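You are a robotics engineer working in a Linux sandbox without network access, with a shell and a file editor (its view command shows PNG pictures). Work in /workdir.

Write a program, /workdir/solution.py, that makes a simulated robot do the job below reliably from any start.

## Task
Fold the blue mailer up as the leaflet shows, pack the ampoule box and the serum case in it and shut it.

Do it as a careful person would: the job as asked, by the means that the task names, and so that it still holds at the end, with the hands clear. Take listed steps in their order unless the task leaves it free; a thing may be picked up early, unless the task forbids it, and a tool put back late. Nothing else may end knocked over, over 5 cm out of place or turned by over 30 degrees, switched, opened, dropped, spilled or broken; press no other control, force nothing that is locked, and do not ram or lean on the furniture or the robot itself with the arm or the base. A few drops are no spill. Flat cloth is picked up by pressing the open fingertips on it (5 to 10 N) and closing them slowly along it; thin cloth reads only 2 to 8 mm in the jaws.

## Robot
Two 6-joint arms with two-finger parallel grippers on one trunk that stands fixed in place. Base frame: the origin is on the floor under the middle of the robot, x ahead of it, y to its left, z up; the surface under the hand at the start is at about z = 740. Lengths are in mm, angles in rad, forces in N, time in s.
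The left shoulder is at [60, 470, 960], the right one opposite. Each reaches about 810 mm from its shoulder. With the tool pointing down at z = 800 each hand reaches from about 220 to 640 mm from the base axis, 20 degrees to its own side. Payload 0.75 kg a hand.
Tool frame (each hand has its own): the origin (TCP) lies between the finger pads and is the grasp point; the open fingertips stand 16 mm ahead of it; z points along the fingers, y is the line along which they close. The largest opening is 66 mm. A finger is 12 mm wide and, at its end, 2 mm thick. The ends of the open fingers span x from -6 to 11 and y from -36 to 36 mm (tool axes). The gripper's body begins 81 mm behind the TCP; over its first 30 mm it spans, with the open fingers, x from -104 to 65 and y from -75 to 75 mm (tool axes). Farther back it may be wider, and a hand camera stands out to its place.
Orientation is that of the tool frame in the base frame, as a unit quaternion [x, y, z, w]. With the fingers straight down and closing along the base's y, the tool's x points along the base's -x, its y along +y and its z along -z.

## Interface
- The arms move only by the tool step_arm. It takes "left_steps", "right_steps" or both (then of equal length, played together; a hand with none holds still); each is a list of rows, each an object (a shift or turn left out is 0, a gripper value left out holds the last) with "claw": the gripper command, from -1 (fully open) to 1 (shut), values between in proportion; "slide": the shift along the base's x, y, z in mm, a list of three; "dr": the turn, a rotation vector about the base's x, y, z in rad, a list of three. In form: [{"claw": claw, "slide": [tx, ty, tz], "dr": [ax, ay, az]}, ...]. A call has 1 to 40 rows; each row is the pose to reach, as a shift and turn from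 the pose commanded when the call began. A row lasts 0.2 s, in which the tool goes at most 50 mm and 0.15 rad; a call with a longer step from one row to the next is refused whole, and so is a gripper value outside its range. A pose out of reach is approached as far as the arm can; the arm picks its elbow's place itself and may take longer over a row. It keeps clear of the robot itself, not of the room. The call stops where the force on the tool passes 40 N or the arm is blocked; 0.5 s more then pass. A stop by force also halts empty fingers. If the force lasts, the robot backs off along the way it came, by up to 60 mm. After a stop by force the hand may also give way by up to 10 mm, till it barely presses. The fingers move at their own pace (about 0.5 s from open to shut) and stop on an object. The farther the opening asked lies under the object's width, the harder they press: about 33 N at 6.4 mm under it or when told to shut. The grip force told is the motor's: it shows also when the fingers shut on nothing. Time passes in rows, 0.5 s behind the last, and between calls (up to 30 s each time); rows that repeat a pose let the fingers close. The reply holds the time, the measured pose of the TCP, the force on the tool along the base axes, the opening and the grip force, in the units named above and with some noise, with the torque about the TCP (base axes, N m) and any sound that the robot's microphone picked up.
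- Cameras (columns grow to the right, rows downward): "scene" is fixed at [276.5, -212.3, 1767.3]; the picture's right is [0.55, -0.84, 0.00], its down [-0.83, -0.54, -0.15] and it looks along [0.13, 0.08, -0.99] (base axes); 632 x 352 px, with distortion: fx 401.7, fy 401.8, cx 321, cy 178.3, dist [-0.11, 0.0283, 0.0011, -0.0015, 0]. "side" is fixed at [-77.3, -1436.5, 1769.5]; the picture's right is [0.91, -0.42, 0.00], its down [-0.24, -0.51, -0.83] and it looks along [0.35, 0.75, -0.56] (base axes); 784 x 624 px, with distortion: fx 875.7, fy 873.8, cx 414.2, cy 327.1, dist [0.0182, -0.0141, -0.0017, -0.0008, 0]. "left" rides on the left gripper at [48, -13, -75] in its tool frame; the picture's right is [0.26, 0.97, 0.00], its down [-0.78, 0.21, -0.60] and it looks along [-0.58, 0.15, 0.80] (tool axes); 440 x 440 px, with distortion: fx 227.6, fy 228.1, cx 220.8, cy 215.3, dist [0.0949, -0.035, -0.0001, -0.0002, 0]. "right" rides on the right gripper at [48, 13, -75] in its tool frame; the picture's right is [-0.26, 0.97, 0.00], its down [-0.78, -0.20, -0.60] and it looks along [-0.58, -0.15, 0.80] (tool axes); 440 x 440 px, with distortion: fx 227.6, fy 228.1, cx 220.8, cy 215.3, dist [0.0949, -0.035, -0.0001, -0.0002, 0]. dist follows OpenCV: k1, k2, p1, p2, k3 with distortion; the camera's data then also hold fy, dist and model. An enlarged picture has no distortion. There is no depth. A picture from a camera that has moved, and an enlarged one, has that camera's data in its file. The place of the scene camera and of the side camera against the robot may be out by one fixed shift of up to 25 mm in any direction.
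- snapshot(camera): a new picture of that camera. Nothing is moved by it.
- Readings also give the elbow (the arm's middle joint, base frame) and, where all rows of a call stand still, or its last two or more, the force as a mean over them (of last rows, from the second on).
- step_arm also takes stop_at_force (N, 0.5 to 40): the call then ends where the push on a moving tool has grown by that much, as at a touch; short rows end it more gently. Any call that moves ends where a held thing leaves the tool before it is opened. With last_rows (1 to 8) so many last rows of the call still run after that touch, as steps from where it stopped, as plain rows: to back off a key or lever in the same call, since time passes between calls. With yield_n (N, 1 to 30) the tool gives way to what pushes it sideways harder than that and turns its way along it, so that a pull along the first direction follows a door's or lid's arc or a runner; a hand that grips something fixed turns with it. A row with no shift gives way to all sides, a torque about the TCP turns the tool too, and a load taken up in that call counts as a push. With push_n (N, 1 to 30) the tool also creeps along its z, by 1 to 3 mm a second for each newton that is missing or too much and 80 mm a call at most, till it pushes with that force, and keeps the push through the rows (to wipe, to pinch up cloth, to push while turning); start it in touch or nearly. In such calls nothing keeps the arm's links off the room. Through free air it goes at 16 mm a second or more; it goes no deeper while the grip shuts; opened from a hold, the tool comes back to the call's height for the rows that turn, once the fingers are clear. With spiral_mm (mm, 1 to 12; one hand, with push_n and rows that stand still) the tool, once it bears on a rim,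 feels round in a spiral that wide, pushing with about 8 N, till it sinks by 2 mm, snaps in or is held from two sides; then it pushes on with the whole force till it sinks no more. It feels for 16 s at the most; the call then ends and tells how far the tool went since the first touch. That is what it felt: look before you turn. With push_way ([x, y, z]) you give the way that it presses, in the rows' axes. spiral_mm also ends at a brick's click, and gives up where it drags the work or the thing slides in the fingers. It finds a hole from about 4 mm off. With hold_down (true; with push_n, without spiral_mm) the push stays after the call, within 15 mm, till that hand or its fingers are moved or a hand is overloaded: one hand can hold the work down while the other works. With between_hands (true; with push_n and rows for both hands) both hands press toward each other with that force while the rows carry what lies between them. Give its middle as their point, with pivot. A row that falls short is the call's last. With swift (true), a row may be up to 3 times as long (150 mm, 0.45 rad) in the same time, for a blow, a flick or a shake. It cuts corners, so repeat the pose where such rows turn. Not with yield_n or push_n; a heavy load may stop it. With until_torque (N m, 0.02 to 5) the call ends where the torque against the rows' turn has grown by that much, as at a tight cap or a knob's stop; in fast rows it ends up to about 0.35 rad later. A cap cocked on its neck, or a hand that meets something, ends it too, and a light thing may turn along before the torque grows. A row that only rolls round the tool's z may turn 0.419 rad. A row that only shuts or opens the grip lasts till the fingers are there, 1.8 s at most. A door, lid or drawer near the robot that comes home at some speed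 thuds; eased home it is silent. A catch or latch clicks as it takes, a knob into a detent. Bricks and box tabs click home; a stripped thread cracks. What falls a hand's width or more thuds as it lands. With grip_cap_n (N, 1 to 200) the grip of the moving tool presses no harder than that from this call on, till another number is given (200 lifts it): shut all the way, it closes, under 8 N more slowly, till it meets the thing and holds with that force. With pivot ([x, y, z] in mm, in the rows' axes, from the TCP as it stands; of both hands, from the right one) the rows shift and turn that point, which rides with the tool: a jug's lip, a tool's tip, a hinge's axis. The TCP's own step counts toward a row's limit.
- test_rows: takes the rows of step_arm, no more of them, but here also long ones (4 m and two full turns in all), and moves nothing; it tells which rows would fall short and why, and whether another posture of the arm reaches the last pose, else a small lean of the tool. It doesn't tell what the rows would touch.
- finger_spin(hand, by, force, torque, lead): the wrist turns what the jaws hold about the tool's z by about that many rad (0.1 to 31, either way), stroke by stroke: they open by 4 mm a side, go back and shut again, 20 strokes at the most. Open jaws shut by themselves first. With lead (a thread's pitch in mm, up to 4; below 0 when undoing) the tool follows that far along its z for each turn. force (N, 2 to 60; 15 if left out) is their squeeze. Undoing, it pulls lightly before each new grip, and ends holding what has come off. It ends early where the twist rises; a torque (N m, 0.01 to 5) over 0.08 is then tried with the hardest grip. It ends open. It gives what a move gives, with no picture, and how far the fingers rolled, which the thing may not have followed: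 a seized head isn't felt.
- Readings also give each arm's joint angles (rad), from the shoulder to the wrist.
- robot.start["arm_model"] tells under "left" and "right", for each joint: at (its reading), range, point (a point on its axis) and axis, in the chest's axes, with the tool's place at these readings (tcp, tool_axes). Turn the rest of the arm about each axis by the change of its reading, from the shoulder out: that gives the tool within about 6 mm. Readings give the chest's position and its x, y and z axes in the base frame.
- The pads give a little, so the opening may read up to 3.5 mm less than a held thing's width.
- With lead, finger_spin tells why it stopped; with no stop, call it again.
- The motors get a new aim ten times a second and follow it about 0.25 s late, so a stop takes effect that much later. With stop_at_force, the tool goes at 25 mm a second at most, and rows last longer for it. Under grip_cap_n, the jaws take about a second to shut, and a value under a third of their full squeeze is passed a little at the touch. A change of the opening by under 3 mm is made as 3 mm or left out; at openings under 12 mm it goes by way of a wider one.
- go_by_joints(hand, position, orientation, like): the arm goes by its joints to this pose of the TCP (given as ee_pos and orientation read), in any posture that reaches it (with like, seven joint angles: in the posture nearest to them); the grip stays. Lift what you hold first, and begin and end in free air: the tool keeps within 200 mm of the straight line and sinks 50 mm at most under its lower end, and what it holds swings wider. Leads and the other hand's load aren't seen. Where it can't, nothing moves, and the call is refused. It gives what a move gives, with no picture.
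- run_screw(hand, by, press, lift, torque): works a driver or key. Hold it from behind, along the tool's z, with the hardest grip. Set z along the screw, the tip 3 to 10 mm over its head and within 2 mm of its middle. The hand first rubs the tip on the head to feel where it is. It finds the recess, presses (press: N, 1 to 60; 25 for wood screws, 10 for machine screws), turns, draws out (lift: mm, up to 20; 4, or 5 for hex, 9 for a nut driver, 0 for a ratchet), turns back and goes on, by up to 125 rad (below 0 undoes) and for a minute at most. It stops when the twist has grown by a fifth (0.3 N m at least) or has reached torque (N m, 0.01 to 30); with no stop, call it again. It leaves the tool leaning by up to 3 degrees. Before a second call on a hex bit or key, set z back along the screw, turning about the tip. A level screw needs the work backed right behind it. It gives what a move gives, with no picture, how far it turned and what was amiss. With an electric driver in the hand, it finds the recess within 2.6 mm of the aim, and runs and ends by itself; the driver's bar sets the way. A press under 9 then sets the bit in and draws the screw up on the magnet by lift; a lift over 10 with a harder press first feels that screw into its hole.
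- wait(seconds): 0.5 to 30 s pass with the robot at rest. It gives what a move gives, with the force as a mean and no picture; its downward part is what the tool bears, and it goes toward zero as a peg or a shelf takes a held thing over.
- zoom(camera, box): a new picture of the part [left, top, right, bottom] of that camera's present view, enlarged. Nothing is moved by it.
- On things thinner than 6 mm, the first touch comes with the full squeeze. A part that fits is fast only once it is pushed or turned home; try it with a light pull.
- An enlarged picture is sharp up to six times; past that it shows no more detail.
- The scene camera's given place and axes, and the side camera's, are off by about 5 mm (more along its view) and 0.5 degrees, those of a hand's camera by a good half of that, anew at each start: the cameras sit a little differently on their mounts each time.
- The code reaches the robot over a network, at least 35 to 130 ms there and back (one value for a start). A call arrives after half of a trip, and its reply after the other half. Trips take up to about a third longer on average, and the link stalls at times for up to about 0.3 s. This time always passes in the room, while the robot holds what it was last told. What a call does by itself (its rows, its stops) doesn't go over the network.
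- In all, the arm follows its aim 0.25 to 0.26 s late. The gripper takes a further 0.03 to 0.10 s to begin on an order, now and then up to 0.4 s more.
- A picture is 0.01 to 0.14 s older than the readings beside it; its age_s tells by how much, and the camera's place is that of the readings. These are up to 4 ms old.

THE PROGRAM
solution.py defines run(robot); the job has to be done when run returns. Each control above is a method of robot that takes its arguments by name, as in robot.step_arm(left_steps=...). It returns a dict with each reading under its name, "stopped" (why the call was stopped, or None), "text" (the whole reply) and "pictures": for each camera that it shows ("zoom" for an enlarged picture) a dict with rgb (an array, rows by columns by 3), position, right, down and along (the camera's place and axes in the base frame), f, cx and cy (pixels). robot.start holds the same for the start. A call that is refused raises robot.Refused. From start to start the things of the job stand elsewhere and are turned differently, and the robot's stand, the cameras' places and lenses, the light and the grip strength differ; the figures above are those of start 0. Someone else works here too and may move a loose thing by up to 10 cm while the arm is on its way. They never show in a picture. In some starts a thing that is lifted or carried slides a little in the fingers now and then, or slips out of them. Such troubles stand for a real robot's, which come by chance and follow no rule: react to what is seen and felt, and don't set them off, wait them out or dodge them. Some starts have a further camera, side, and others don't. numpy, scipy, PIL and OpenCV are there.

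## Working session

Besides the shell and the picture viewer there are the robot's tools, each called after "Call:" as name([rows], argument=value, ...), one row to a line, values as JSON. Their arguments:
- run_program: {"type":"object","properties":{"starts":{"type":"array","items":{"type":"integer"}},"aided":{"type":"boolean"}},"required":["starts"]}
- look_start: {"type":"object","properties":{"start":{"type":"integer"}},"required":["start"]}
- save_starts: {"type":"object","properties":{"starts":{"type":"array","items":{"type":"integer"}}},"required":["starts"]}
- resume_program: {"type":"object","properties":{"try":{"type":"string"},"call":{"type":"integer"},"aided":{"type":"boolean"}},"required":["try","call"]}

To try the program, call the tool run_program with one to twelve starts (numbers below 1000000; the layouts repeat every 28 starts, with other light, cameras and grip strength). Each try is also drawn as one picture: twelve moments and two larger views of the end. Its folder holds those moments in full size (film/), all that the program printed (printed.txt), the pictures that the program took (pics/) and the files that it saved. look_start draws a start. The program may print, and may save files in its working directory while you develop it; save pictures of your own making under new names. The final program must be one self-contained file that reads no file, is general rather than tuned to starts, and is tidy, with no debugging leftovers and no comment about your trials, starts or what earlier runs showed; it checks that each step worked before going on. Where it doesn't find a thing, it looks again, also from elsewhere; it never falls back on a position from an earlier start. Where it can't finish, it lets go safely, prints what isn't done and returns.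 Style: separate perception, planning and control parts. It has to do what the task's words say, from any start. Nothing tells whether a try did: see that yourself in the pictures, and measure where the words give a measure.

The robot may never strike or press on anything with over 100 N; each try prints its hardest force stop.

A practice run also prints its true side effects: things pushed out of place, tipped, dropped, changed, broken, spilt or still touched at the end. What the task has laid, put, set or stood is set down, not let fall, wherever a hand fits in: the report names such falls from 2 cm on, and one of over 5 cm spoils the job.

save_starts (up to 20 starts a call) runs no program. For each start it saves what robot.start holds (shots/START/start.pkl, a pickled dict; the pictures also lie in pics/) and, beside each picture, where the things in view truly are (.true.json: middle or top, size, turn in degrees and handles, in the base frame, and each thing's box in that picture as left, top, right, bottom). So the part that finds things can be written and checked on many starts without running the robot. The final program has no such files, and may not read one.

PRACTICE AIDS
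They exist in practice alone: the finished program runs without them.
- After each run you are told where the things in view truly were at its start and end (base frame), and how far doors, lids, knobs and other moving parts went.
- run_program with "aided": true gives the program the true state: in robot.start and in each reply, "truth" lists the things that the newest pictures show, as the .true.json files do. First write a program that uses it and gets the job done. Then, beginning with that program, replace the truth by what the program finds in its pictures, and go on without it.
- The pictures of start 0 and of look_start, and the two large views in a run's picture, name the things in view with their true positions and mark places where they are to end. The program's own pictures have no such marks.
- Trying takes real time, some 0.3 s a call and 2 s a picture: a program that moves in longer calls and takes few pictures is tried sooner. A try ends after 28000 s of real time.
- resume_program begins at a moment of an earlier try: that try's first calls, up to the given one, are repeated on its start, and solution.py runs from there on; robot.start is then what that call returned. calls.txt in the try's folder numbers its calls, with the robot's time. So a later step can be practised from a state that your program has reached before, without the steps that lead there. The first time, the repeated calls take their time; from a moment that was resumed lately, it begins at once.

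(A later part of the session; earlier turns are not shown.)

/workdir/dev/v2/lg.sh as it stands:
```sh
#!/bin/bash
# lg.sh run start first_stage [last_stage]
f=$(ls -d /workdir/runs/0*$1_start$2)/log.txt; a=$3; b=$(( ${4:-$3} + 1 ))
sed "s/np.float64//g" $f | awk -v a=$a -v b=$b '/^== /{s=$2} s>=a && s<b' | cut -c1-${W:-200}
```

```bash
cd /workdir/dev/v2; cat f_job.py
```

```text
# ====================================================================== the job

NEAR_PLACE, FAR_PLACE = lying(322, -70, TABLE_Z, -90), lying(380, -60, TABLE_Z, -90)
SPARE_PLACES = {'left': lying(555, 245, TABLE_Z, 45), 'right': lying(400, -470, TABLE_Z, 0)}
WALLS = ('back', 'front')


class Failed(Exception):
    pass


def within(A, B, distance, angle):
    apart = gap(A, B)
    return apart[0] < distance and apart[1] < rad(angle)


class Job:
    """The steps of the job. Each is looked at when it is done, and done again where it has not worked."""

    def __init__(self, robot):
        self.sight = Sight()
        self.rig = Rig(robot, self.sight)
        self.place = NEAR_PLACE
        self.holds = {}
        self.held_at = None
        self.shaken = False

    def stages(self):
        return [('finding the mailer', self.survey), ('making room', self.make_room), ('easing the side flaps', self.ease_flaps),
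                ('raising the back wall', self.raise_back), ('folding the front wall', self.fold_front), ('folding the back wall', self.fold_back),
                ('folding the ears in', self.fold_ears), ('folding the right wall', lambda: self.fold_side('right', 'floor end', 'ears')),
                ('folding the left wall', lambda: self.fold_side('left', 'wall top', 'wall top')),
                ('packing the ampoule box', self.pack_ampoules), ('packing the serum case', self.pack_serum),
                ("folding the lid's flaps", self.fold_lid_flaps), ('shutting the lid', self.shut)]

    def bench(self, hand):
        return Bench(hand, self.sight.mailer)

    # ------------------------------------------------------------------ looking

    def overview(self):
        return self.rig.overview(np.vstack(self.sight.mailer.outlines()))

    def whole_table(self):
        return self.rig.view('scene')

    def find_blank(self):
        view = self.whole_table()
        mailer, share = self.sight.search(view, Mailer(FAR_PLACE))
        if share < 0.4:
            raise Setback('the flat mailer is not in sight')
        self.sight.mailer = self.sight.refine([view], mailer, 10, {}, [6, 4, 3]).mailer

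    def survey(self):
        """Finds the flat blank, and measures the errors of the arms and cameras by looking at it from many sides."""
        rig, sight = self.rig, self.sight
        for hand in HANDS:
            rig.anchor(hand)
        sight.grey['scene'] = table_colour([rig.snapshot('scene')])
        for _ in self.attempts(4):
            with self.guarded():
                self.find_blank()
                views = [self.overview()]
                for hand in HANDS:
                    shots = []
                    for q in survey_postures(hand, sight.mailer):
                        rig.swing(hand, joint_line(rig.joints(hand), q), OPEN)
                        shots.append((rig.snapshot(hand), rig.read_joints(hand)))
                    rig.swing(hand, joint_line(rig.joints(hand), posture(hand, rest_pose(hand))))
                    sight.grey[hand] = table_colour([cam for cam, _ in shots])
                    views += [View(hand, cam, sight.grey[hand], joints) for cam, joints in shots]
                if sight.calibrate(views + [self.overview()]):
                    return

    def look(self, hand, parts=()):
        """Measures the mailer with the scene camera and a free hand's; the named creases may stand anywhere."""
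        names = [self.bench(hand).name(part) for part in parts]
        for _ in range(3):
            guess, views, found = self.sight.mailer, [], False
            for T in self.rig.room(hand).vantages(guess.middle(names or ['base'])):
                self.rig.travel(hand, T, OPEN)
                views = (views or [self.overview()]) + [self.rig.view(hand)]
                fit = self.sight.follow(views, self.sight.mailer, [crease_ways(name) for name in names], self.whole_table)
                if fit.share() > 0.55:
                    self.sight.mailer, found = fit.mailer, not any(fit.amiss(*carried_by([name])) for name in names)
                if fit.sure(names) or len(views) > 3 or not within(self.sight.mailer.T, guess.T, 30, 15):
                    break
            if not found:
                raise Setback('the mailer is not clearly seen')
            if within(self.sight.mailer.T, guess.T, 30, 15):
                return

    def glance(self):
        """Measures the mailer with the scene camera alone; tells whether it lies where it did."""
        mailer = self.sight.mailer
        fit = self.sight.follow([self.overview()], mailer, [], self.whole_table)
        if fit.share() < 0.55:
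            raise Setback('the mailer is not clearly seen')
        unmoved = within(fit.mailer.T, mailer.T, 7, 3)
        self.sight.mailer = mailer if unmoved else fit.mailer
        return unmoved

    def find(self, name):
        """Looks for a thing to pack from one place after another."""
        for hand, T in lookouts(HANDS if name == 'ampoule box' else HANDS[::-1]):
            self.rig.travel(hand, T, OPEN)
            views = [self.whole_table(), self.rig.view(hand)]
            near = self.sight.spot(views, name)
            block = None if near is None else self.sight.block(views, name, near)
            if block is not None:
                return block
            self.rig.travel(hand, rest_pose(hand))
        raise Setback('the %s is not in sight' % name)

    def inspect(self, hand, name, near):
        block = self.sight.block([self.rig.overview(near[None], 80), self.rig.view(hand)], name, near)
        if block is None:
            raise Setback('the %s is not where it was' % name)
        return block

    # ------------------------------------------------------------------ attempts

    def attempts(self, count):
        self.trouble = 'it did not come out right'
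        yield from range(count)
        raise Failed(self.trouble)

    @contextlib.contextmanager
    def guarded(self):
        """After a setback, takes the hands away, so that the attempt can be made again."""
        try:
            yield
        except (Setback, Unreachable) as trouble:
            self.trouble, self.shaken = str(trouble), True
            self.withdraw()

    def withdraw(self):
        """Lets go and takes both hands to their rest poses."""
        rig = self.rig
        for hand in sorted(HANDS, key=lambda hand: hand in self.holds):
            self.forget_hold(hand)
            rig.load[hand] = None
            for _ in range(3):
                with contextlib.suppress(Setback, Unreachable):
                    if rig.room(hand).clearance(rig.pose(hand), rig.opening(hand)) < 15:
                        rig.perform(hand, plan_release(rig.pose(hand), rig.opening(hand) + 12))
                    rig.travel(hand, rest_pose(hand), OPEN)
                    rig.anchor(hand)
                    break

    # ------------------------------------------------------------------ holding and moving the mailer

    def forget_hold(self, hand):
        """Ears that are let go spring back, and so do the walls, unless the other side is rolled."""
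        if self.holds.pop(hand, None) == 'ears':
            self.expect(hand, {'back ear': 77, 'front ear': 75})
            if self.bench(OTHER[hand]).angle('outer') < 80:
                self.expect(hand, {'back': 59, 'front': 60})

    def release(self, hand):
        if hand in self.holds:
            self.rig.perform(hand, plan_release(self.rig.pose(hand), 50 if self.holds[hand] == 'ears' else None))
            self.forget_hold(hand)
        self.rig.travel(hand, rest_pose(hand), OPEN)

    def release_both(self):
        for hand in sorted(HANDS, key=lambda hand: hand in self.holds):
            self.release(hand)

    def press(self, hand, hold, T):
        plan = plan_hold(T, hold)
        self.rig.approach(hand, plan)
        if not self.holds and not self.glance():
            raise Setback('the mailer has moved')
        self.rig.perform(hand, plan[1:])
        self.holds[hand], self.held_at = hold, self.sight.mailer.T

    def square(self, distance=18, angle=6):
        """Slides the mailer to its place under both hands, if it is farther from there than given."""
        if self.shaken:
            self.look('right')
            self.shaken = False
        for _ in range(4):
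            if within(self.sight.mailer.T, self.place, distance, angle):
                return
            self.release_both()
            grips, moves = plan_slide(self.sight.mailer, self.place)
            if not grips:
                return
            for hand, (hold, T) in grips.items():
                self.press(hand, hold, T)
            self.rig.play({hand: self.rig.stroke_rows(hand, Stroke([move @ T for move in moves], push=-UP * 12)) for hand, (_, T) in grips.items()})
            self.sight.mailer = self.sight.mailer.placed(moves[-1] @ self.sight.mailer.T)
            self.release_both()
            self.look('right')

    def move_to(self, place):
        self.place = place
        for _ in self.attempts(4):
            with self.guarded():
                self.look('right')
                return self.square(9, 3)

    def holding(self, hand, hold):
        slipped = hold == 'ears' and self.bench(hand).upright() < 78
        return self.holds == {hand: hold} and within(self.held_at, self.sight.mailer.T, 9, 4) and not slipped

    def hold(self, hand, hold):
        """Has one hand hold the mailer in the given way, unless it already does."""
        if not self.holding(hand, hold):
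            self.release_both()
            self.square()
            if hold == 'ears':
                self.cinch(hand)
            else:
                self.press(hand, hold, hold_pose(self.bench(hand), hold)[0])

    def cinch(self, hand):
        self.hold(OTHER[hand], 'floor middle')
        self.look(hand, WALLS)
        self.work(hand, plan_cinch, {'back': 87, 'front': 87, 'back ear': 100, 'front ear': 100})
        self.holds[hand] = 'ears'
        self.release(OTHER[hand])

    def trim(self, hand):
        self.rig.perform(hand, plan_trim(self.bench(hand), self.rig.target(hand), self.rig.opening(hand)))
        self.expect(hand, {'back': 87, 'front': 87})

    # ------------------------------------------------------------------ folding

    def expect(self, hand, angles):
        bench = self.bench(hand)
        self.sight.mailer = bench.mailer.folded({bench.name(part): angle for part, angle in angles.items()})

    def work(self, hand, planner, outcome, *args):
        plan = planner(self.bench(hand), *args)
        self.rig.approach(hand, plan)
        self.rig.perform(hand, plan[1:])
        self.expect(hand, outcome)

    def fold(self, hand, hold, parts, done, act, count=5):
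        """While the other hand holds the mailer, the hand acts on the named creases until a look shows that they are done."""
        for attempt in self.attempts(count + 1):
            with self.guarded():
                self.hold(OTHER[hand], hold)
                self.look(hand, parts)
                if done(self.bench(hand)):
                    return
                if attempt < count and self.holding(OTHER[hand], hold):
                    act(self.bench(hand))

    def ease_flap(self, hand, hold):
        self.fold(hand, hold, ['outer'], lambda bench: bench.lift('inner', 221.6, 0) > 8,
                  lambda bench: self.work(hand, plan_pry, {'top': 8, 'inner': 4}, 'inner'))

    def ease_flaps(self):
        for hand in HANDS:
            self.ease_flap(hand, 'floor side')

    def raise_back(self):
        for _ in self.attempts(3):
            if self.bench('right').lift('wing', 134.8, 192) < 7:
                self.fold('right', 'lid', ['wing'], lambda bench: bench.lift('wing', 134.8, 192) > 7,
                          lambda bench: self.work('right', plan_pry, {'wing': 12}, 'wing'))
            self.fold('right', 'floor front', ['back', 'wing'], lambda bench: bench.angle('back') > 24 or bench.lift('wing', 134.8, 192) < 5,
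                      lambda bench: self.work('right', plan_back, {'back': 35}, 96))
            if self.sight.mailer.angles['back'] > 24:
                return self.move_to(FAR_PLACE)

    def fold_front(self):
        def act(bench):
            if bench.angle('front') < 7:
                self.work('right', plan_pry, {'front': 14}, 'front')
            else:
                self.work('right', plan_front, {'front': 69})

        self.fold('right', 'floor back', ['front'], lambda bench: bench.angle('front') > 58, act, 7)

    def fold_back(self):
        self.fold('right', 'inner wall', ['back', 'wing'], lambda bench: bench.angle('back') > 56,
                  lambda bench: self.work('right', plan_back, {'back': 65}, 142))

    def fold_ears(self):
        for hand, wall in itertools.product(HANDS[::-1], WALLS):
            self.fold(hand, 'floor middle', [wall, wall + ' ear'], lambda bench: bench.angle(wall + ' ear') > 64,
                      lambda bench: self.work(hand, plan_ear, {wall + ' ear': 75}, wall))

    def raise_side(self, hand, hold):
        def act(bench):
            if bench.lift('inner', 221.6, 0) < 5:
                self.work(hand, plan_pry, {'top': 8, 'inner': 4}, 'inner')
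            else:
                self.work(hand, plan_raise_side, {'outer': 45, 'top': 25, 'inner': 9})

        self.fold(hand, hold, ['outer'], lambda bench: bench.angle('outer') > 30, act)

    def roll(self, hand):
        rolling, home, back_out = plan_roll_side(self.bench(hand))
        self.rig.approach(hand, rolling + home)
        self.rig.perform(hand, rolling[1:])
        if self.rig.opening(hand) > 24:
            self.rig.perform(hand, back_out)
            self.expect(hand, {'outer': 45, 'top': 45, 'inner': 35})
        else:
            self.rig.perform(hand, home)
            self.expect(hand, {'outer': 90, 'top': 86, 'inner': 94, 'back ear': 90, 'front ear': 90, 'back': 88, 'front': 89})

    def roll_side(self, hand, hold):
        def rolled(bench):
            return bench.angle('outer') > 84 and bench.angle('top') + bench.angle('inner') > 165

        def act(bench):
            if bench.angle('wing') > 4:
                self.work(hand, plan_bend_wing, {'wing': 0}, -10 - bench.angle('wing'))
            elif hold == 'ears' and not walls_ready(bench):
                self.trim(OTHER[hand])
            else:
                self.roll(hand)

        self.fold(hand, hold, [*WALLS, 'outer', 'wing'], rolled, act, 10)
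        with self.guarded():
            self.work(hand, plan_seat, {})

    def fold_side(self, hand, first_hold, second_hold):
        self.raise_side(hand, first_hold)
        self.roll_side(hand, second_hold)

    def fold_wing(self, hand):
        def act(bench):
            if hand == 'left' and bench.angle('wing') < 35:
                self.work(hand, plan_bend_wing, {'wing': 54}, 104)
            else:
                self.work(hand, plan_wing, {'wing': 95}, 2 if bench.angle('wing') < 70 else 25)

        self.fold(hand, 'wall top, aslant', ['lid', 'wing'], lambda bench: bench.angle('wing') > 86, act, 6)

    def fold_lid_flaps(self):
        self.fold_wing('left')
        self.fold('right', 'wall top, aslant', ['lid', 'tuck'], lambda bench: bench.angle('tuck') > 45,
                  lambda bench: self.work('right', plan_tuck, {'tuck': 56}))
        self.fold_wing('right')

    def shut(self):
        for _ in self.attempts(4):
            with self.guarded():
                if self.sight.mailer.angles['lid'] > 72:
                    self.work('right', plan_press_lid, {'lid': 90})
                else:
                    self.close_lid()
                self.release_both()
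                self.rig.wait(5)
                self.look('right', ['lid', 'tuck'])
                if self.sight.mailer.angles['lid'] > 86:
                    return

    def close_lid(self):
        self.hold('left', 'wall top, aslant')
        self.look('right', ['lid', 'tuck'])
        guide, home = plan_shut(self.bench('right'))
        self.rig.approach('right', guide + home)
        self.rig.perform('right', guide[1:])
        self.rig.perform('left', plan_release(self.rig.pose('left')))
        self.holds.clear()
        self.rig.perform('right', home)
        self.sight.mailer = self.sight.mailer.folded({'lid': 90, 'tuck': 90, 'left wing': 90, 'right wing': 90})

    # ------------------------------------------------------------------ the things to pack

    def pick(self, name):
        """Grips a thing and lifts it a little; gives the hand that holds it."""
        rig, block = self.rig, self.find(name)
        hand = 'left' if block.T[1, 3] > self.sight.mailer.T[1, 3] else 'right'
        self.release(OTHER[hand])
        way = easiest_way(hand, block)
        opening = OPEN if self.sight.mailer.distance(block.T[None, :3, 3])[0] > 20 else block.size[1] + 8
        rig.travel(hand, shifted(grasp_pose(block, way), UP * 90), opening)
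        for height in (30, 0):
            seen = self.inspect(hand, name, block.T[:3, 3]).facing(block)
            if not within(seen.T, block.T, 30, 25):
                raise Setback('the %s has moved' % name)
            block = seen
            rig.perform(hand, [Stroke(shifted(grasp_pose(block, way), UP * height), pace=10, settle=height > 0)])
        rig.perform(hand, [Stroke(grasp_pose(block, way), block.size[1] - 6, dwell=4)])
        rig.load[hand] = Block(inv(rig.pose(hand)) @ block.T, block.size)
        self.check_grip(hand)
        return hand

    def check_grip(self, hand):
        if abs(self.rig.opening(hand) - self.rig.load[hand].size[1]) > 4.5:
            raise Setback('the %s hand holds nothing' % hand)

    def set_down(self, hand, place, height):
        """Carries the load at the given height over the table, and sets it down on a place."""
        rig, load = self.rig, self.rig.load[hand]
        goals = [shifted(place, UP * load.size[2] / 2) @ lying(0, 0, 0, turn) @ inv(load.T) for turn in (0, 180)]
        T = max(goals, key=lambda T: ease(hand, [T, shifted(T, UP * height)]) + 0.5 * T[0, 0])
        rig.perform(hand, [Stroke(shifted(rig.target(hand), UP * height), pace=15)])
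        self.check_grip(hand)
        rig.travel(hand, shifted(T, UP * height))
        rig.perform(hand, [Stroke(shifted(T, UP * (height - 20)), pace=10, settle=True)])
        self.check_grip(hand)
        rig.perform(hand, [Stroke(shifted(T, UP * 8), pace=12), Stroke(T, pace=4)])
        rig.load[hand] = None
        rig.perform(hand, [Stroke(T, rig.opening(hand) + 7, dwell=3), Stroke(shifted(T, UP * 40), pace=10), Stroke(shifted(T, UP * 100), pace=25)])

    def make_room(self):
        """Sets aside what lies where the blank and the hands have to go, and slides the blank within reach of both hands."""
        for name in GOODS:
            for _ in self.attempts(5):
                with self.guarded():
                    if not in_the_way(self.find(name)):
                        break
                    hand = self.pick(name)
                    self.set_down(hand, SPARE_PLACES[hand], 70)
                    self.release(hand)
        self.move_to(NEAR_PLACE)

    def packed(self, hand, name, X):
        """Where a thing lies in the box, in the mailer's frame."""
        block = self.inspect(hand, name, apply(self.sight.mailer.T, [X, 4, 12]))
        return Block(inv(self.sight.mailer.T) @ block.T, block.size)

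    def pack(self, name, X):
        for _ in self.attempts(6):
            with self.guarded():
                self.release_both()
                self.square()
                self.look('left' if X < 0 else 'right')
                hand = self.pick(name)
                self.set_down(hand, self.sight.mailer.T @ lying(X, 4, BOARD, 90), 100)
                block = self.packed(hand, name, X)
                if leaves_room(block):
                    return block

    def pack_ampoules(self):
        block = self.pack('ampoule box', -27)
        for _ in self.attempts(4):
            with self.guarded():
                self.release('left')
                self.look('right')
                self.work('right', plan_shove, {}, block.corners()[:, 0].max(), -18)
                self.look('right')
                block = self.packed('right', 'ampoule box', -44)
                if block.corners()[:, 0].max() < -11:
                    return

    def pack_serum(self):
        self.pack('serum case', 24)


def run(robot):
    job = Job(robot)
    stages = job.stages()
    for number, (name, stage) in enumerate(stages):
        try:
            stage()
        except Exception as trouble:
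            print('Stopped while %s: %s.' % (name, trouble))
            print('Not done: %s.' % '; '.join(name for name, _ in stages[number:]))
            break
    else:
        print('The mailer is folded, packed and shut.')
    with contextlib.suppress(robot.Refused):
        job.withdraw()
```

```bash
cd /workdir/dev/v2; ./lg.sh 66 0 7 | head -50; echo; ./lg.sh 66 7 7 | head -50; nproc; free -g
```

```text
== 7 folding the right wall (call 381, t 787)
 384 > left holds floor end
 391 look r v2 sh 0.92 0.78~0.7 at 377 -64 -87 err -4.7 -1.5 0.1 RO=-1/? RI=14/12
 391 > right raise_side 
 401 look r v2 sh 0.95 0.90~0.6 at 377 -63 -87 err -5.5 -0.6 0.0 RO=50/49 RI=13/16
 404 > right holds floor middle
 411 look l v2 sh 0.94 0.91~0.7 0.90~0.3 at 378 -62 -87 err -5.2 0.4 0.0 front=57/57 back=49/48
 411 > left cinch 
 423 look r v2 sh 0.84 0.90~0.3 0.66~0.2 0.92~0.5 0.92~0.7 at 378 -61 -87 err -5.0 1.1 -0.1 front=89/89 back=84/85 RW=14/14 RO=35/? RI=16/15
 423 > right bend_wing ((-23.833321668103782),)
 433 look r v2 sh 0.85 0.90~0.5 0.67~0.2 0.94~0.5 0.95~0.9 at 379 -61 -87 err -4.5 0.1 0.1 front=89/89 back=84/85 RW=-2/-3 RO=34/? RI=18/15
 433 > left trims from opening 18.6
 436 look r v2 sh 0.88 0.89~0.5 0.83~0.2 0.94~0.5 0.94~0.8 at 379 -61 -87 err -4.5 0.1 0.1 front=89/88 back=84/85 RW=-2/-3 RO=34/? RI=18/15
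 436 > left trims from opening 19.2
 439 look r v2 sh 0.89 0.90~0.5 0.86~0.2 0.93~0.5 0.95~0.9 at 378 -61 -87 err -4.5 0.1 0.1 front=88/88 back=84/84 RW=-2/-3 RO=34/? RI=17/15
 439 > left trims from opening 19.6
 442 look r v2 sh 0.89 0.90~0.5 0.86~0.2 0.94~0.5 0.95~0.8 at 378 -61 -87 err -4.6 0.2 0.0 front=88/87 back=84/84 RW=-2/-3 RO=34/? RI=17/15
 442 > left trims from opening 19.6
 445 look r v2 sh 0.84 0.89~0.5 0.67~0.2 0.94~0.6 0.94~0.9 at 378 -61 -87 err -4.8 0.1 -0.0 front=89/88 back=83/83 RW=-2/-3 RO=34/? RI=18/15
 445 > left trims from opening 16.1
 449 look r v2 sh 0.87 0.87~0.5 0.83~0.2 0.92~0.5 0.94~0.9 at 378 -61 -87 err -5.1 -0.0 -0.1 front=90/90 back=82/83 RW=-2/-3 RO=35/? RI=15/15
 449 > left trims from opening 12.5
 452 look r v2 sh 0.84 0.86~0.5 0.77~0.2 0.92~0.5 0.95~0.9 at 376 -61 -87 err -4.9 0.2 -0.3 front=90/90 back=82/83 RW=-2/-3 RO=35/? RI=15/15
 452 > left trims from opening 12.5
 456 look r v2 sh 0.82 0.85~0.5 0.68~0.2 0.92~0.5 0.95~0.9 at 373 -61 -87 err -4.4 0.2 -0.3 front=90/89 back=82/82 RW=-2/-3 RO=35/? RI=15/15
 456 > left trims from opening 12.5
 460 look r v2 sh 0.92 0.93~0.4 0.93~0.2 0.93~0.5 0.95~0.6 at 368 -61 -87 err -5.2 -0.2 0.1 front=92/92 back=61/61 RW=0/? RO=35/? RI=18/15
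 464 > right holds floor middle
 466 WITHDRAW the mailer has moved
Stopped while folding the right wall: the mailer has moved.
Not done: folding the right wall; folding the left wall; packing the ampoule box; packing the serum case; folding the lid's flaps; shutting the lid.
 469 WITHDRAW the mailer has moved
end call 471 t 1005 cpu 93

== 7 folding the right wall (call 445, t 914)
 448 > left holds floor end
 455 look r v2 sh 0.93 0.83~0.7 at 371 -63 -87 err 7.2 3.5 0.5 RO=-0/? RI=16/17
 455 > right raise_side 
 465 look r v2 sh 0.92 0.89~0.6 at 371 -61 -88 err 7.2 5.0 0.5 RO=47/48 RI=23/21
 468 > right holds floor middle
 475 look l v2 sh 0.89 0.87~0.8 0.93~0.4 at 372 -59 -87 err 7.8 5.5 0.6 front=56/56 back=49/47 *RI=28/21
 475 > left cinch 
 491 look r v4 sh 0.92 0.93~0.3 0.91~0.2 0.91~0.3 0.87~0.3 at 373 -59 -88 err 8.1 4.8 0.2 front=88/88 back=88/87 *LFE=101/109 RW=17/19 RO=38/? RI=21/21
 491 > right bend_wing ((-27.419907833676195),)
 505 look r v4 sh 0.93 0.94~0.4 0.93~0.2 0.90~0.3 0.74~0.6 at 373 -59 -88 err 7.5 5.5 0.4 front=88/89 back=87/87 *LFE=102/109 RW=-2/-3 RO=37/? RI=22/21
 505 > right rolls
 521 look r v4 sh 0.94 0.93~0.3 0.96~0.2 0.94~0.3 0.67~0.5 at 374 -57 -88 err 7.9 5.6 0.3 front=89/90 back=87/88 *LFE=104/110 RW=-2/-3 RO=48/? RI=106/108
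 521 > left trims from opening 22.1
 529 look r v4 sh 0.90 0.95~0.5 0.87~0.2 0.82~0.3 0.73~0.7 at 374 -57 -88 err 7.8 5.1 0.3 front=89/92 back=87/88 RW=-2/-3 RO=47/? RI=98/107
 529 > left trims from opening 18.3
 537 look r v4 sh 0.94 0.94~0.5 0.97~0.2 0.86~0.3 0.73~0.7 at 374 -56 -88 err 7.9 5.6 0.2 front=91/91 back=88/88 RW=-2/-3 RO=47/? RI=98/107
 537 > left trims from opening 19.5
 545 look r v4 sh 0.94 0.95~0.5 0.96~0.2 0.88~0.3 0.76~0.7 at 373 -56 -88 err 8.2 5.7 0.1 front=89/89 back=86/87 RW=-1/-3 RO=47/? RI=99/107
 545 > left trims from opening 22.5
 553 look r v4 sh 0.93 0.95~0.5 0.95~0.2 0.88~0.3 0.78~0.6 at 373 -56 -88 err 7.7 5.1 0.0 front=89/89 back=86/86 RW=-2/-3 RO=47/? RI=99/107
 553 > left trims from opening 22.7
 561 look r v4 sh 0.93 0.95~0.5 0.94~0.2 0.89~0.3 0.76~0.6 at 373 -56 -88 err 7.5 5.1 0.0 front=89/89 back=86/86 RW=-2/-3 RO=47/? RI=99/107
 561 > right rolls
 577 look r v4 sh 0.91 0.93~0.3 0.95~0.2 0.85~0.4 0.75~0.6 at 373 -44 -88 err 8.0 4.8 0.2 front=91/92 back=89/89 *LFE=107/122 RW=-2/-3 RO=10/? RI=108/105
 581 > right holds floor middle
 588 look l v2 sh 0.88 0.88~0.7 0.95~0.3 at 378 -43 -90 err 7.2 6.0 0.4 front=70/70 back=62/61 *RFE=84/72 *RO=8/14
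 588 > left cinch 
 604 look r v4 sh 0.93 0.95~0.3 0.92~0.2 0.95~0.4 0.77~0.4 at 379 -45 -90 err 7.7 5.4 0.2 front=77/76 back=92/92 RW=-2/-3 RO=0/? RI=104/105
 608 > right holds floor middle
 615 look l v2 sh 0.91 0.94~0.5 0.90~0.4 at 380 -43 -90 err 6.4 5.7 0.6 front=59/59 back=61/61
 615 > left cinch 
 631 look r v4 sh 0.93 0.94~0.3 0.90~0.2 0.93~0.3 0.74~0.5 at 382 -44 -91 err 7.2 4.6 0.4 front=90/90 back=87/87 RW=-1/-3 RO=5/? RI=106/104
Stopped while folding the right wall: it did not come out right.
Not done: folding the right wall; folding the left wall; packing the ampoule box; packing the serum case; folding the lid's flaps; shutting the lid.
 631 WITHDRAW it did not come out right
end call 637 t 1496 cpu 239
2
               total        used        free      shared  buff/cache   available
Mem:               3           0           3           0           0           3
Swap:              0           0           0
```

```bash
cd /workdir/dev/v2; for s in 2 9 5 6; do echo START $s; ./lg.sh 66 $s 11 12 | head -42; done
```

```text
START 2
== 11 folding the lid's flaps (call 579, t 1259)
 581 > right holds wall top, aslant
 588 look l v2 sh 0.91 0.93~0.7 0.93~0.7 at 391 -57 -90 err -0.1 -4.6 -0.8 lid=0/-0 LW=-0/0
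 588 > left bend_wing (104,)
 598 look l v2 sh 0.90 0.93~0.7 0.81~0.5 at 390 -57 -90 err -0.1 -3.9 -0.7 lid=-2/-1 LW=48/50
 598 > left wing (2,)
 607 look l v2 sh 0.91 0.90~0.8 0.80~0.7 at 394 -60 -92 err 0.5 -3.6 -0.1 lid=-2/-1 LW=89/91
 610 > left holds wall top, aslant
 619 look r v3 sh 0.82 0.77~0.9 0.72~0.6 at 396 -58 -92 err 2.6 -1.9 -1.0 lid=-1/-1 tuck=-0/0
 619 > right tuck 
 629 look r v2 sh 0.79 0.85~1.5 0.91~0.6 at 393 -58 -92 err 0.1 -2.9 -0.5 lid=2/1 tuck=52/53
 632 look r v2 sh 0.81 0.83~1.1 0.75~0.7 at 394 -57 -92 err 1.0 -2.2 -0.6 lid=4/1 RW=-1/-3
 632 > right wing (2,)
 641 look r v2 sh 0.73 0.69~1.5 0.67~0.7 at 394 -57 -92 err 1.8 -1.9 -0.7 lid=2/-1 RW=92/92
== 12 shutting the lid (call 642, t 1393)
 645 look r v2 sh 0.78 0.89~1.1 0.95~0.5 at 392 -57 -92 err 0.3 -2.1 -0.8 lid=2/-1 tuck=50/52
 661 look r v2 sh 0.90 0.80~0.5 0.92~0.8 at 405 -58 -91 err 3.8 -2.6 -0.3 lid=46/48 tuck=64/62
 662 > left holds wall top
 666 > right holds wall top
 677 look r v2 sh 0.93 at 390 -61 -93 err 1.7 -1.6 -0.9
 677 > left holds wall top, aslant
 684 look r v2 sh 0.87 0.80~0.6 0.76~1.4 at 391 -62 -93 err 3.3 -3.3 -0.0 lid=47/48 tuck=68/61
 700 look r v2 sh 0.87 0.78~0.6 0.82~0.8 at 403 -60 -90 err 2.4 -2.3 -0.7 lid=50/52 tuck=66/62
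 701 > left holds wall top
 705 > right holds wall top
 716 look r v2 sh 0.92 at 390 -59 -94 err 1.3 -1.1 -0.9
 716 > left holds wall top, aslant
 725 look r v3 sh 0.93 0.93~0.4 0.95~0.5 at 392 -61 -94 err 3.8 -2.6 -0.1 lid=49/51 tuck=63/61
 741 look r v2 sh 0.85 0.74~1.2 0.81~0.8 at 391 -60 -93 err 3.2 -2.0 -0.5 lid=86/91 tuck=89/88
The mailer is folded, packed and shut.
 741 WITHDRAW it did not come out right
end call 744 t 1627 cpu 133
START 9
== 11 folding the lid's flaps (call 525, t 1135)
 527 > right holds wall top, aslant
 529 WITHDRAW the mailer has moved
 535 look r v2 sh 0.90 at 385 -43 -89 err -0.6 -2.1 -0.6
 535 > right holds wall top, aslant
 542 look l v2 sh 0.93 0.97~0.9 0.93~0.7 at 385 -43 -88 err -0.7 -2.2 -0.2 lid=1/-0 LW=1/1
 542 > left bend_wing (104,)
 552 look l v2 sh 0.90 0.90~1.0 0.90~0.5 at 386 -44 -88 err -0.4 -3.2 -0.1 lid=1/0 LW=49/50
 552 > left wing (2,)
 561 look l v2 sh 0.89 0.88~1.2 0.71~0.7 at 386 -44 -88 err -0.8 -3.1 -0.2 lid=-1/-2 LW=91/92
 564 > left holds wall top, aslant
 571 look r v2 sh 0.93 0.98~1.0 0.97~0.7 at 385 -42 -89 err -0.8 -1.2 -0.5 lid=-1/-2 tuck=0/0
 571 > right tuck 
 581 look r v2 sh 0.94 0.99~1.3 0.98~0.5 at 386 -42 -88 err -1.4 -2.1 -0.9 lid=0/-0 tuck=52/54
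 584 look r v2 sh 0.94 0.98~1.2 0.94~0.7 at 385 -42 -88 err -1.9 -1.5 -1.0 lid=0/-0 RW=-2/-3
 584 > right wing (2,)
 593 look r v2 sh 0.92 0.95~0.8 0.95~0.4 at 385 -41 -88 err -2.0 -1.3 0.0 lid=-3/-1 RW=89/90
== 12 shutting the lid (call 594, t 1277)
 597 look r v2 sh 0.92 0.93~1.1 0.96~0.5 at 385 -42 -88 err -1.8 -1.8 -0.0 lid=-4/-1 tuck=53/53
 617 look r v4 sh 0.97 0.96~0.6 0.97~0.4 at 384 -44 -88 err -1.0 -2.0 -0.3 lid=90/91 tuck=87/88
The mailer is folded, packed and shut.
 617 WITHDRAW it did not come out right
end call 620 t 1338 cpu 117
START 5
== 11 folding the lid's flaps (call 590, t 1261)
 592 > right holds wall top, aslant
 599 look l v2 sh 0.97 0.97~0.4 0.95~0.4 at 381 -52 -90 err 3.3 -0.5 0.6 lid=0/-0 LW=0/1
 599 > left bend_wing (104,)
 609 look l v2 sh 0.96 0.95~0.7 0.88~0.4 at 381 -53 -90 err 4.0 -1.0 0.9 lid=-1/-1 LW=49/50
 609 > left wing (2,)
 618 look l v2 sh 0.95 0.95~0.8 0.88~0.4 at 381 -53 -90 err 3.7 -0.1 1.0 lid=-3/-2 LW=89/90
 621 > left holds wall top, aslant
 628 look r v2 sh 0.92 0.92~0.8 0.89~0.6 at 381 -48 -90 err 4.0 5.4 1.1 TILT 1 lid=-2/-2 tuck=1/0
 628 > right tuck 
 638 look r v2 sh 0.91 0.96~0.8 0.95~0.4 at 380 -49 -90 err 3.1 2.9 0.2 lid=-1/-1 tuck=52/54
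 641 look r v2 sh 0.96 0.96~0.7 0.96~0.5 at 381 -48 -90 err 3.9 2.7 0.1 lid=-1/-1 RW=-3/-3
 641 > right wing (2,)
 657 look r v4 sh 0.49 0.40~0.7 0.38~0.8 at 381 -48 -90 err 19.9 -9.3 11.1 lid=-1/2 RW=95/4
 657 WITHDRAW the mailer is not clearly seen
 673 look r v4 sh 0.00 at 381 -48 -90 err 16.9 -10.3 11.1 *RW=95/4
 673 WITHDRAW the mailer is not clearly seen
 686 look r v4 sh 0.05 at 381 -48 -90 err 16.9 -10.3 11.1 *RW=95/4
 686 WITHDRAW the mailer is not clearly seen
 699 look r v4 sh 0.22 at 381 -48 -90 err 16.9 -10.3 11.1 *RW=95/4
 699 WITHDRAW the mailer is not clearly seen
 712 look r v4 sh 0.00 at 381 -48 -90 err 16.9 -10.3 11.1 *RW=95/4
 712 WITHDRAW the mailer is not clearly seen
 725 look r v4 sh 0.20 at 381 -48 -90 err 16.9 -10.3 11.1 *RW=95/4
 725 WITHDRAW the mailer is not clearly seen
Stopped while folding the lid's flaps: the mailer is not clearly seen.
Not done: folding the lid's flaps; shutting the lid.
 728 WITHDRAW the mailer is not clearly seen
end call 730 t 1654 cpu 301
START 6
== 11 folding the lid's flaps (call 541, t 1168)
 543 > right holds wall top, aslant
 545 WITHDRAW the mailer has moved
 551 look r v2 sh 0.91 at 389 -38 -87 err 0.1 -2.2 -0.6
 552 > left holds wall top
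 556 > right holds wall top
 567 look r v2 sh 0.88 at 381 -57 -90 err -0.3 -2.6 -0.5
 567 > right holds wall top, aslant
 574 look l v2 sh 0.78 0.80~0.8 0.73~0.8 at 380 -58 -90 err -0.2 -4.5 -0.4 TILT 2 lid=1/-0 LW=0/0
 574 > left bend_wing (104,)
 584 look l v2 sh 0.89 0.95~0.9 0.92~0.5 at 379 -60 -90 err -0.2 -4.0 0.2 TILT 1 lid=-0/-1 LW=48/49
 584 > left wing (2,)
 593 look l v2 sh 0.86 0.89~0.8 0.78~0.7 at 380 -69 -90 err -0.4 -3.6 -0.1 TILT 1 lid=-3/-1 LW=90/91
 596 > left holds wall top, aslant
 603 look r v2 sh 0.84 0.90~1.3 0.82~0.8 at 378 -68 -91 err -0.7 -1.5 -0.7 lid=-2/-1 tuck=1/0
 603 > right tuck 
 613 look r v2 sh 0.85 0.85~1.3 0.82~0.6 at 378 -67 -90 err -1.2 -1.7 -0.3 lid=1/2 tuck=52/52
 616 look r v2 sh 0.82 0.84~0.6 0.57~0.6 at 379 -66 -90 err -0.3 -1.5 -0.4 lid=3/2 RW=-3/-4
 616 > right wing (2,)
 632 look r v4 sh 0.00 0.00~1.0 0.00~9.0 at 379 -66 -90 err 24.7 1.5 14.6 TILT 9 lid=3/2 RW=95/19
 632 WITHDRAW the mailer is not clearly seen
 648 look r v4 sh 0.49 at 379 -66 -90 err 47.7 -40.5 27.6 *RW=95/19
 648 WITHDRAW the mailer is not clearly seen
 655 look r v2 sh 0.82 at 329 -28 -118 err -1.7 -2.3 0.0
 655 WITHDRAW the mailer is not clearly seen
 660 look r v2 sh 0.82 at 329 -28 -118
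 660 WITHDRAW the mailer is not clearly seen
 662 look r v2 sh 0.82 at 329 -28 -118
 662 WITHDRAW the mailer is not clearly seen
 664 look r v2 sh 0.82 at 329 -28 -118
 664 WITHDRAW the mailer is not clearly seen
Stopped while folding the lid's flaps: the mailer is not clearly seen.
Not done: folding the lid's flaps; shutting the lid.
 666 WITHDRAW the mailer is not clearly seen
end call 668 t 1453 cpu 162
```

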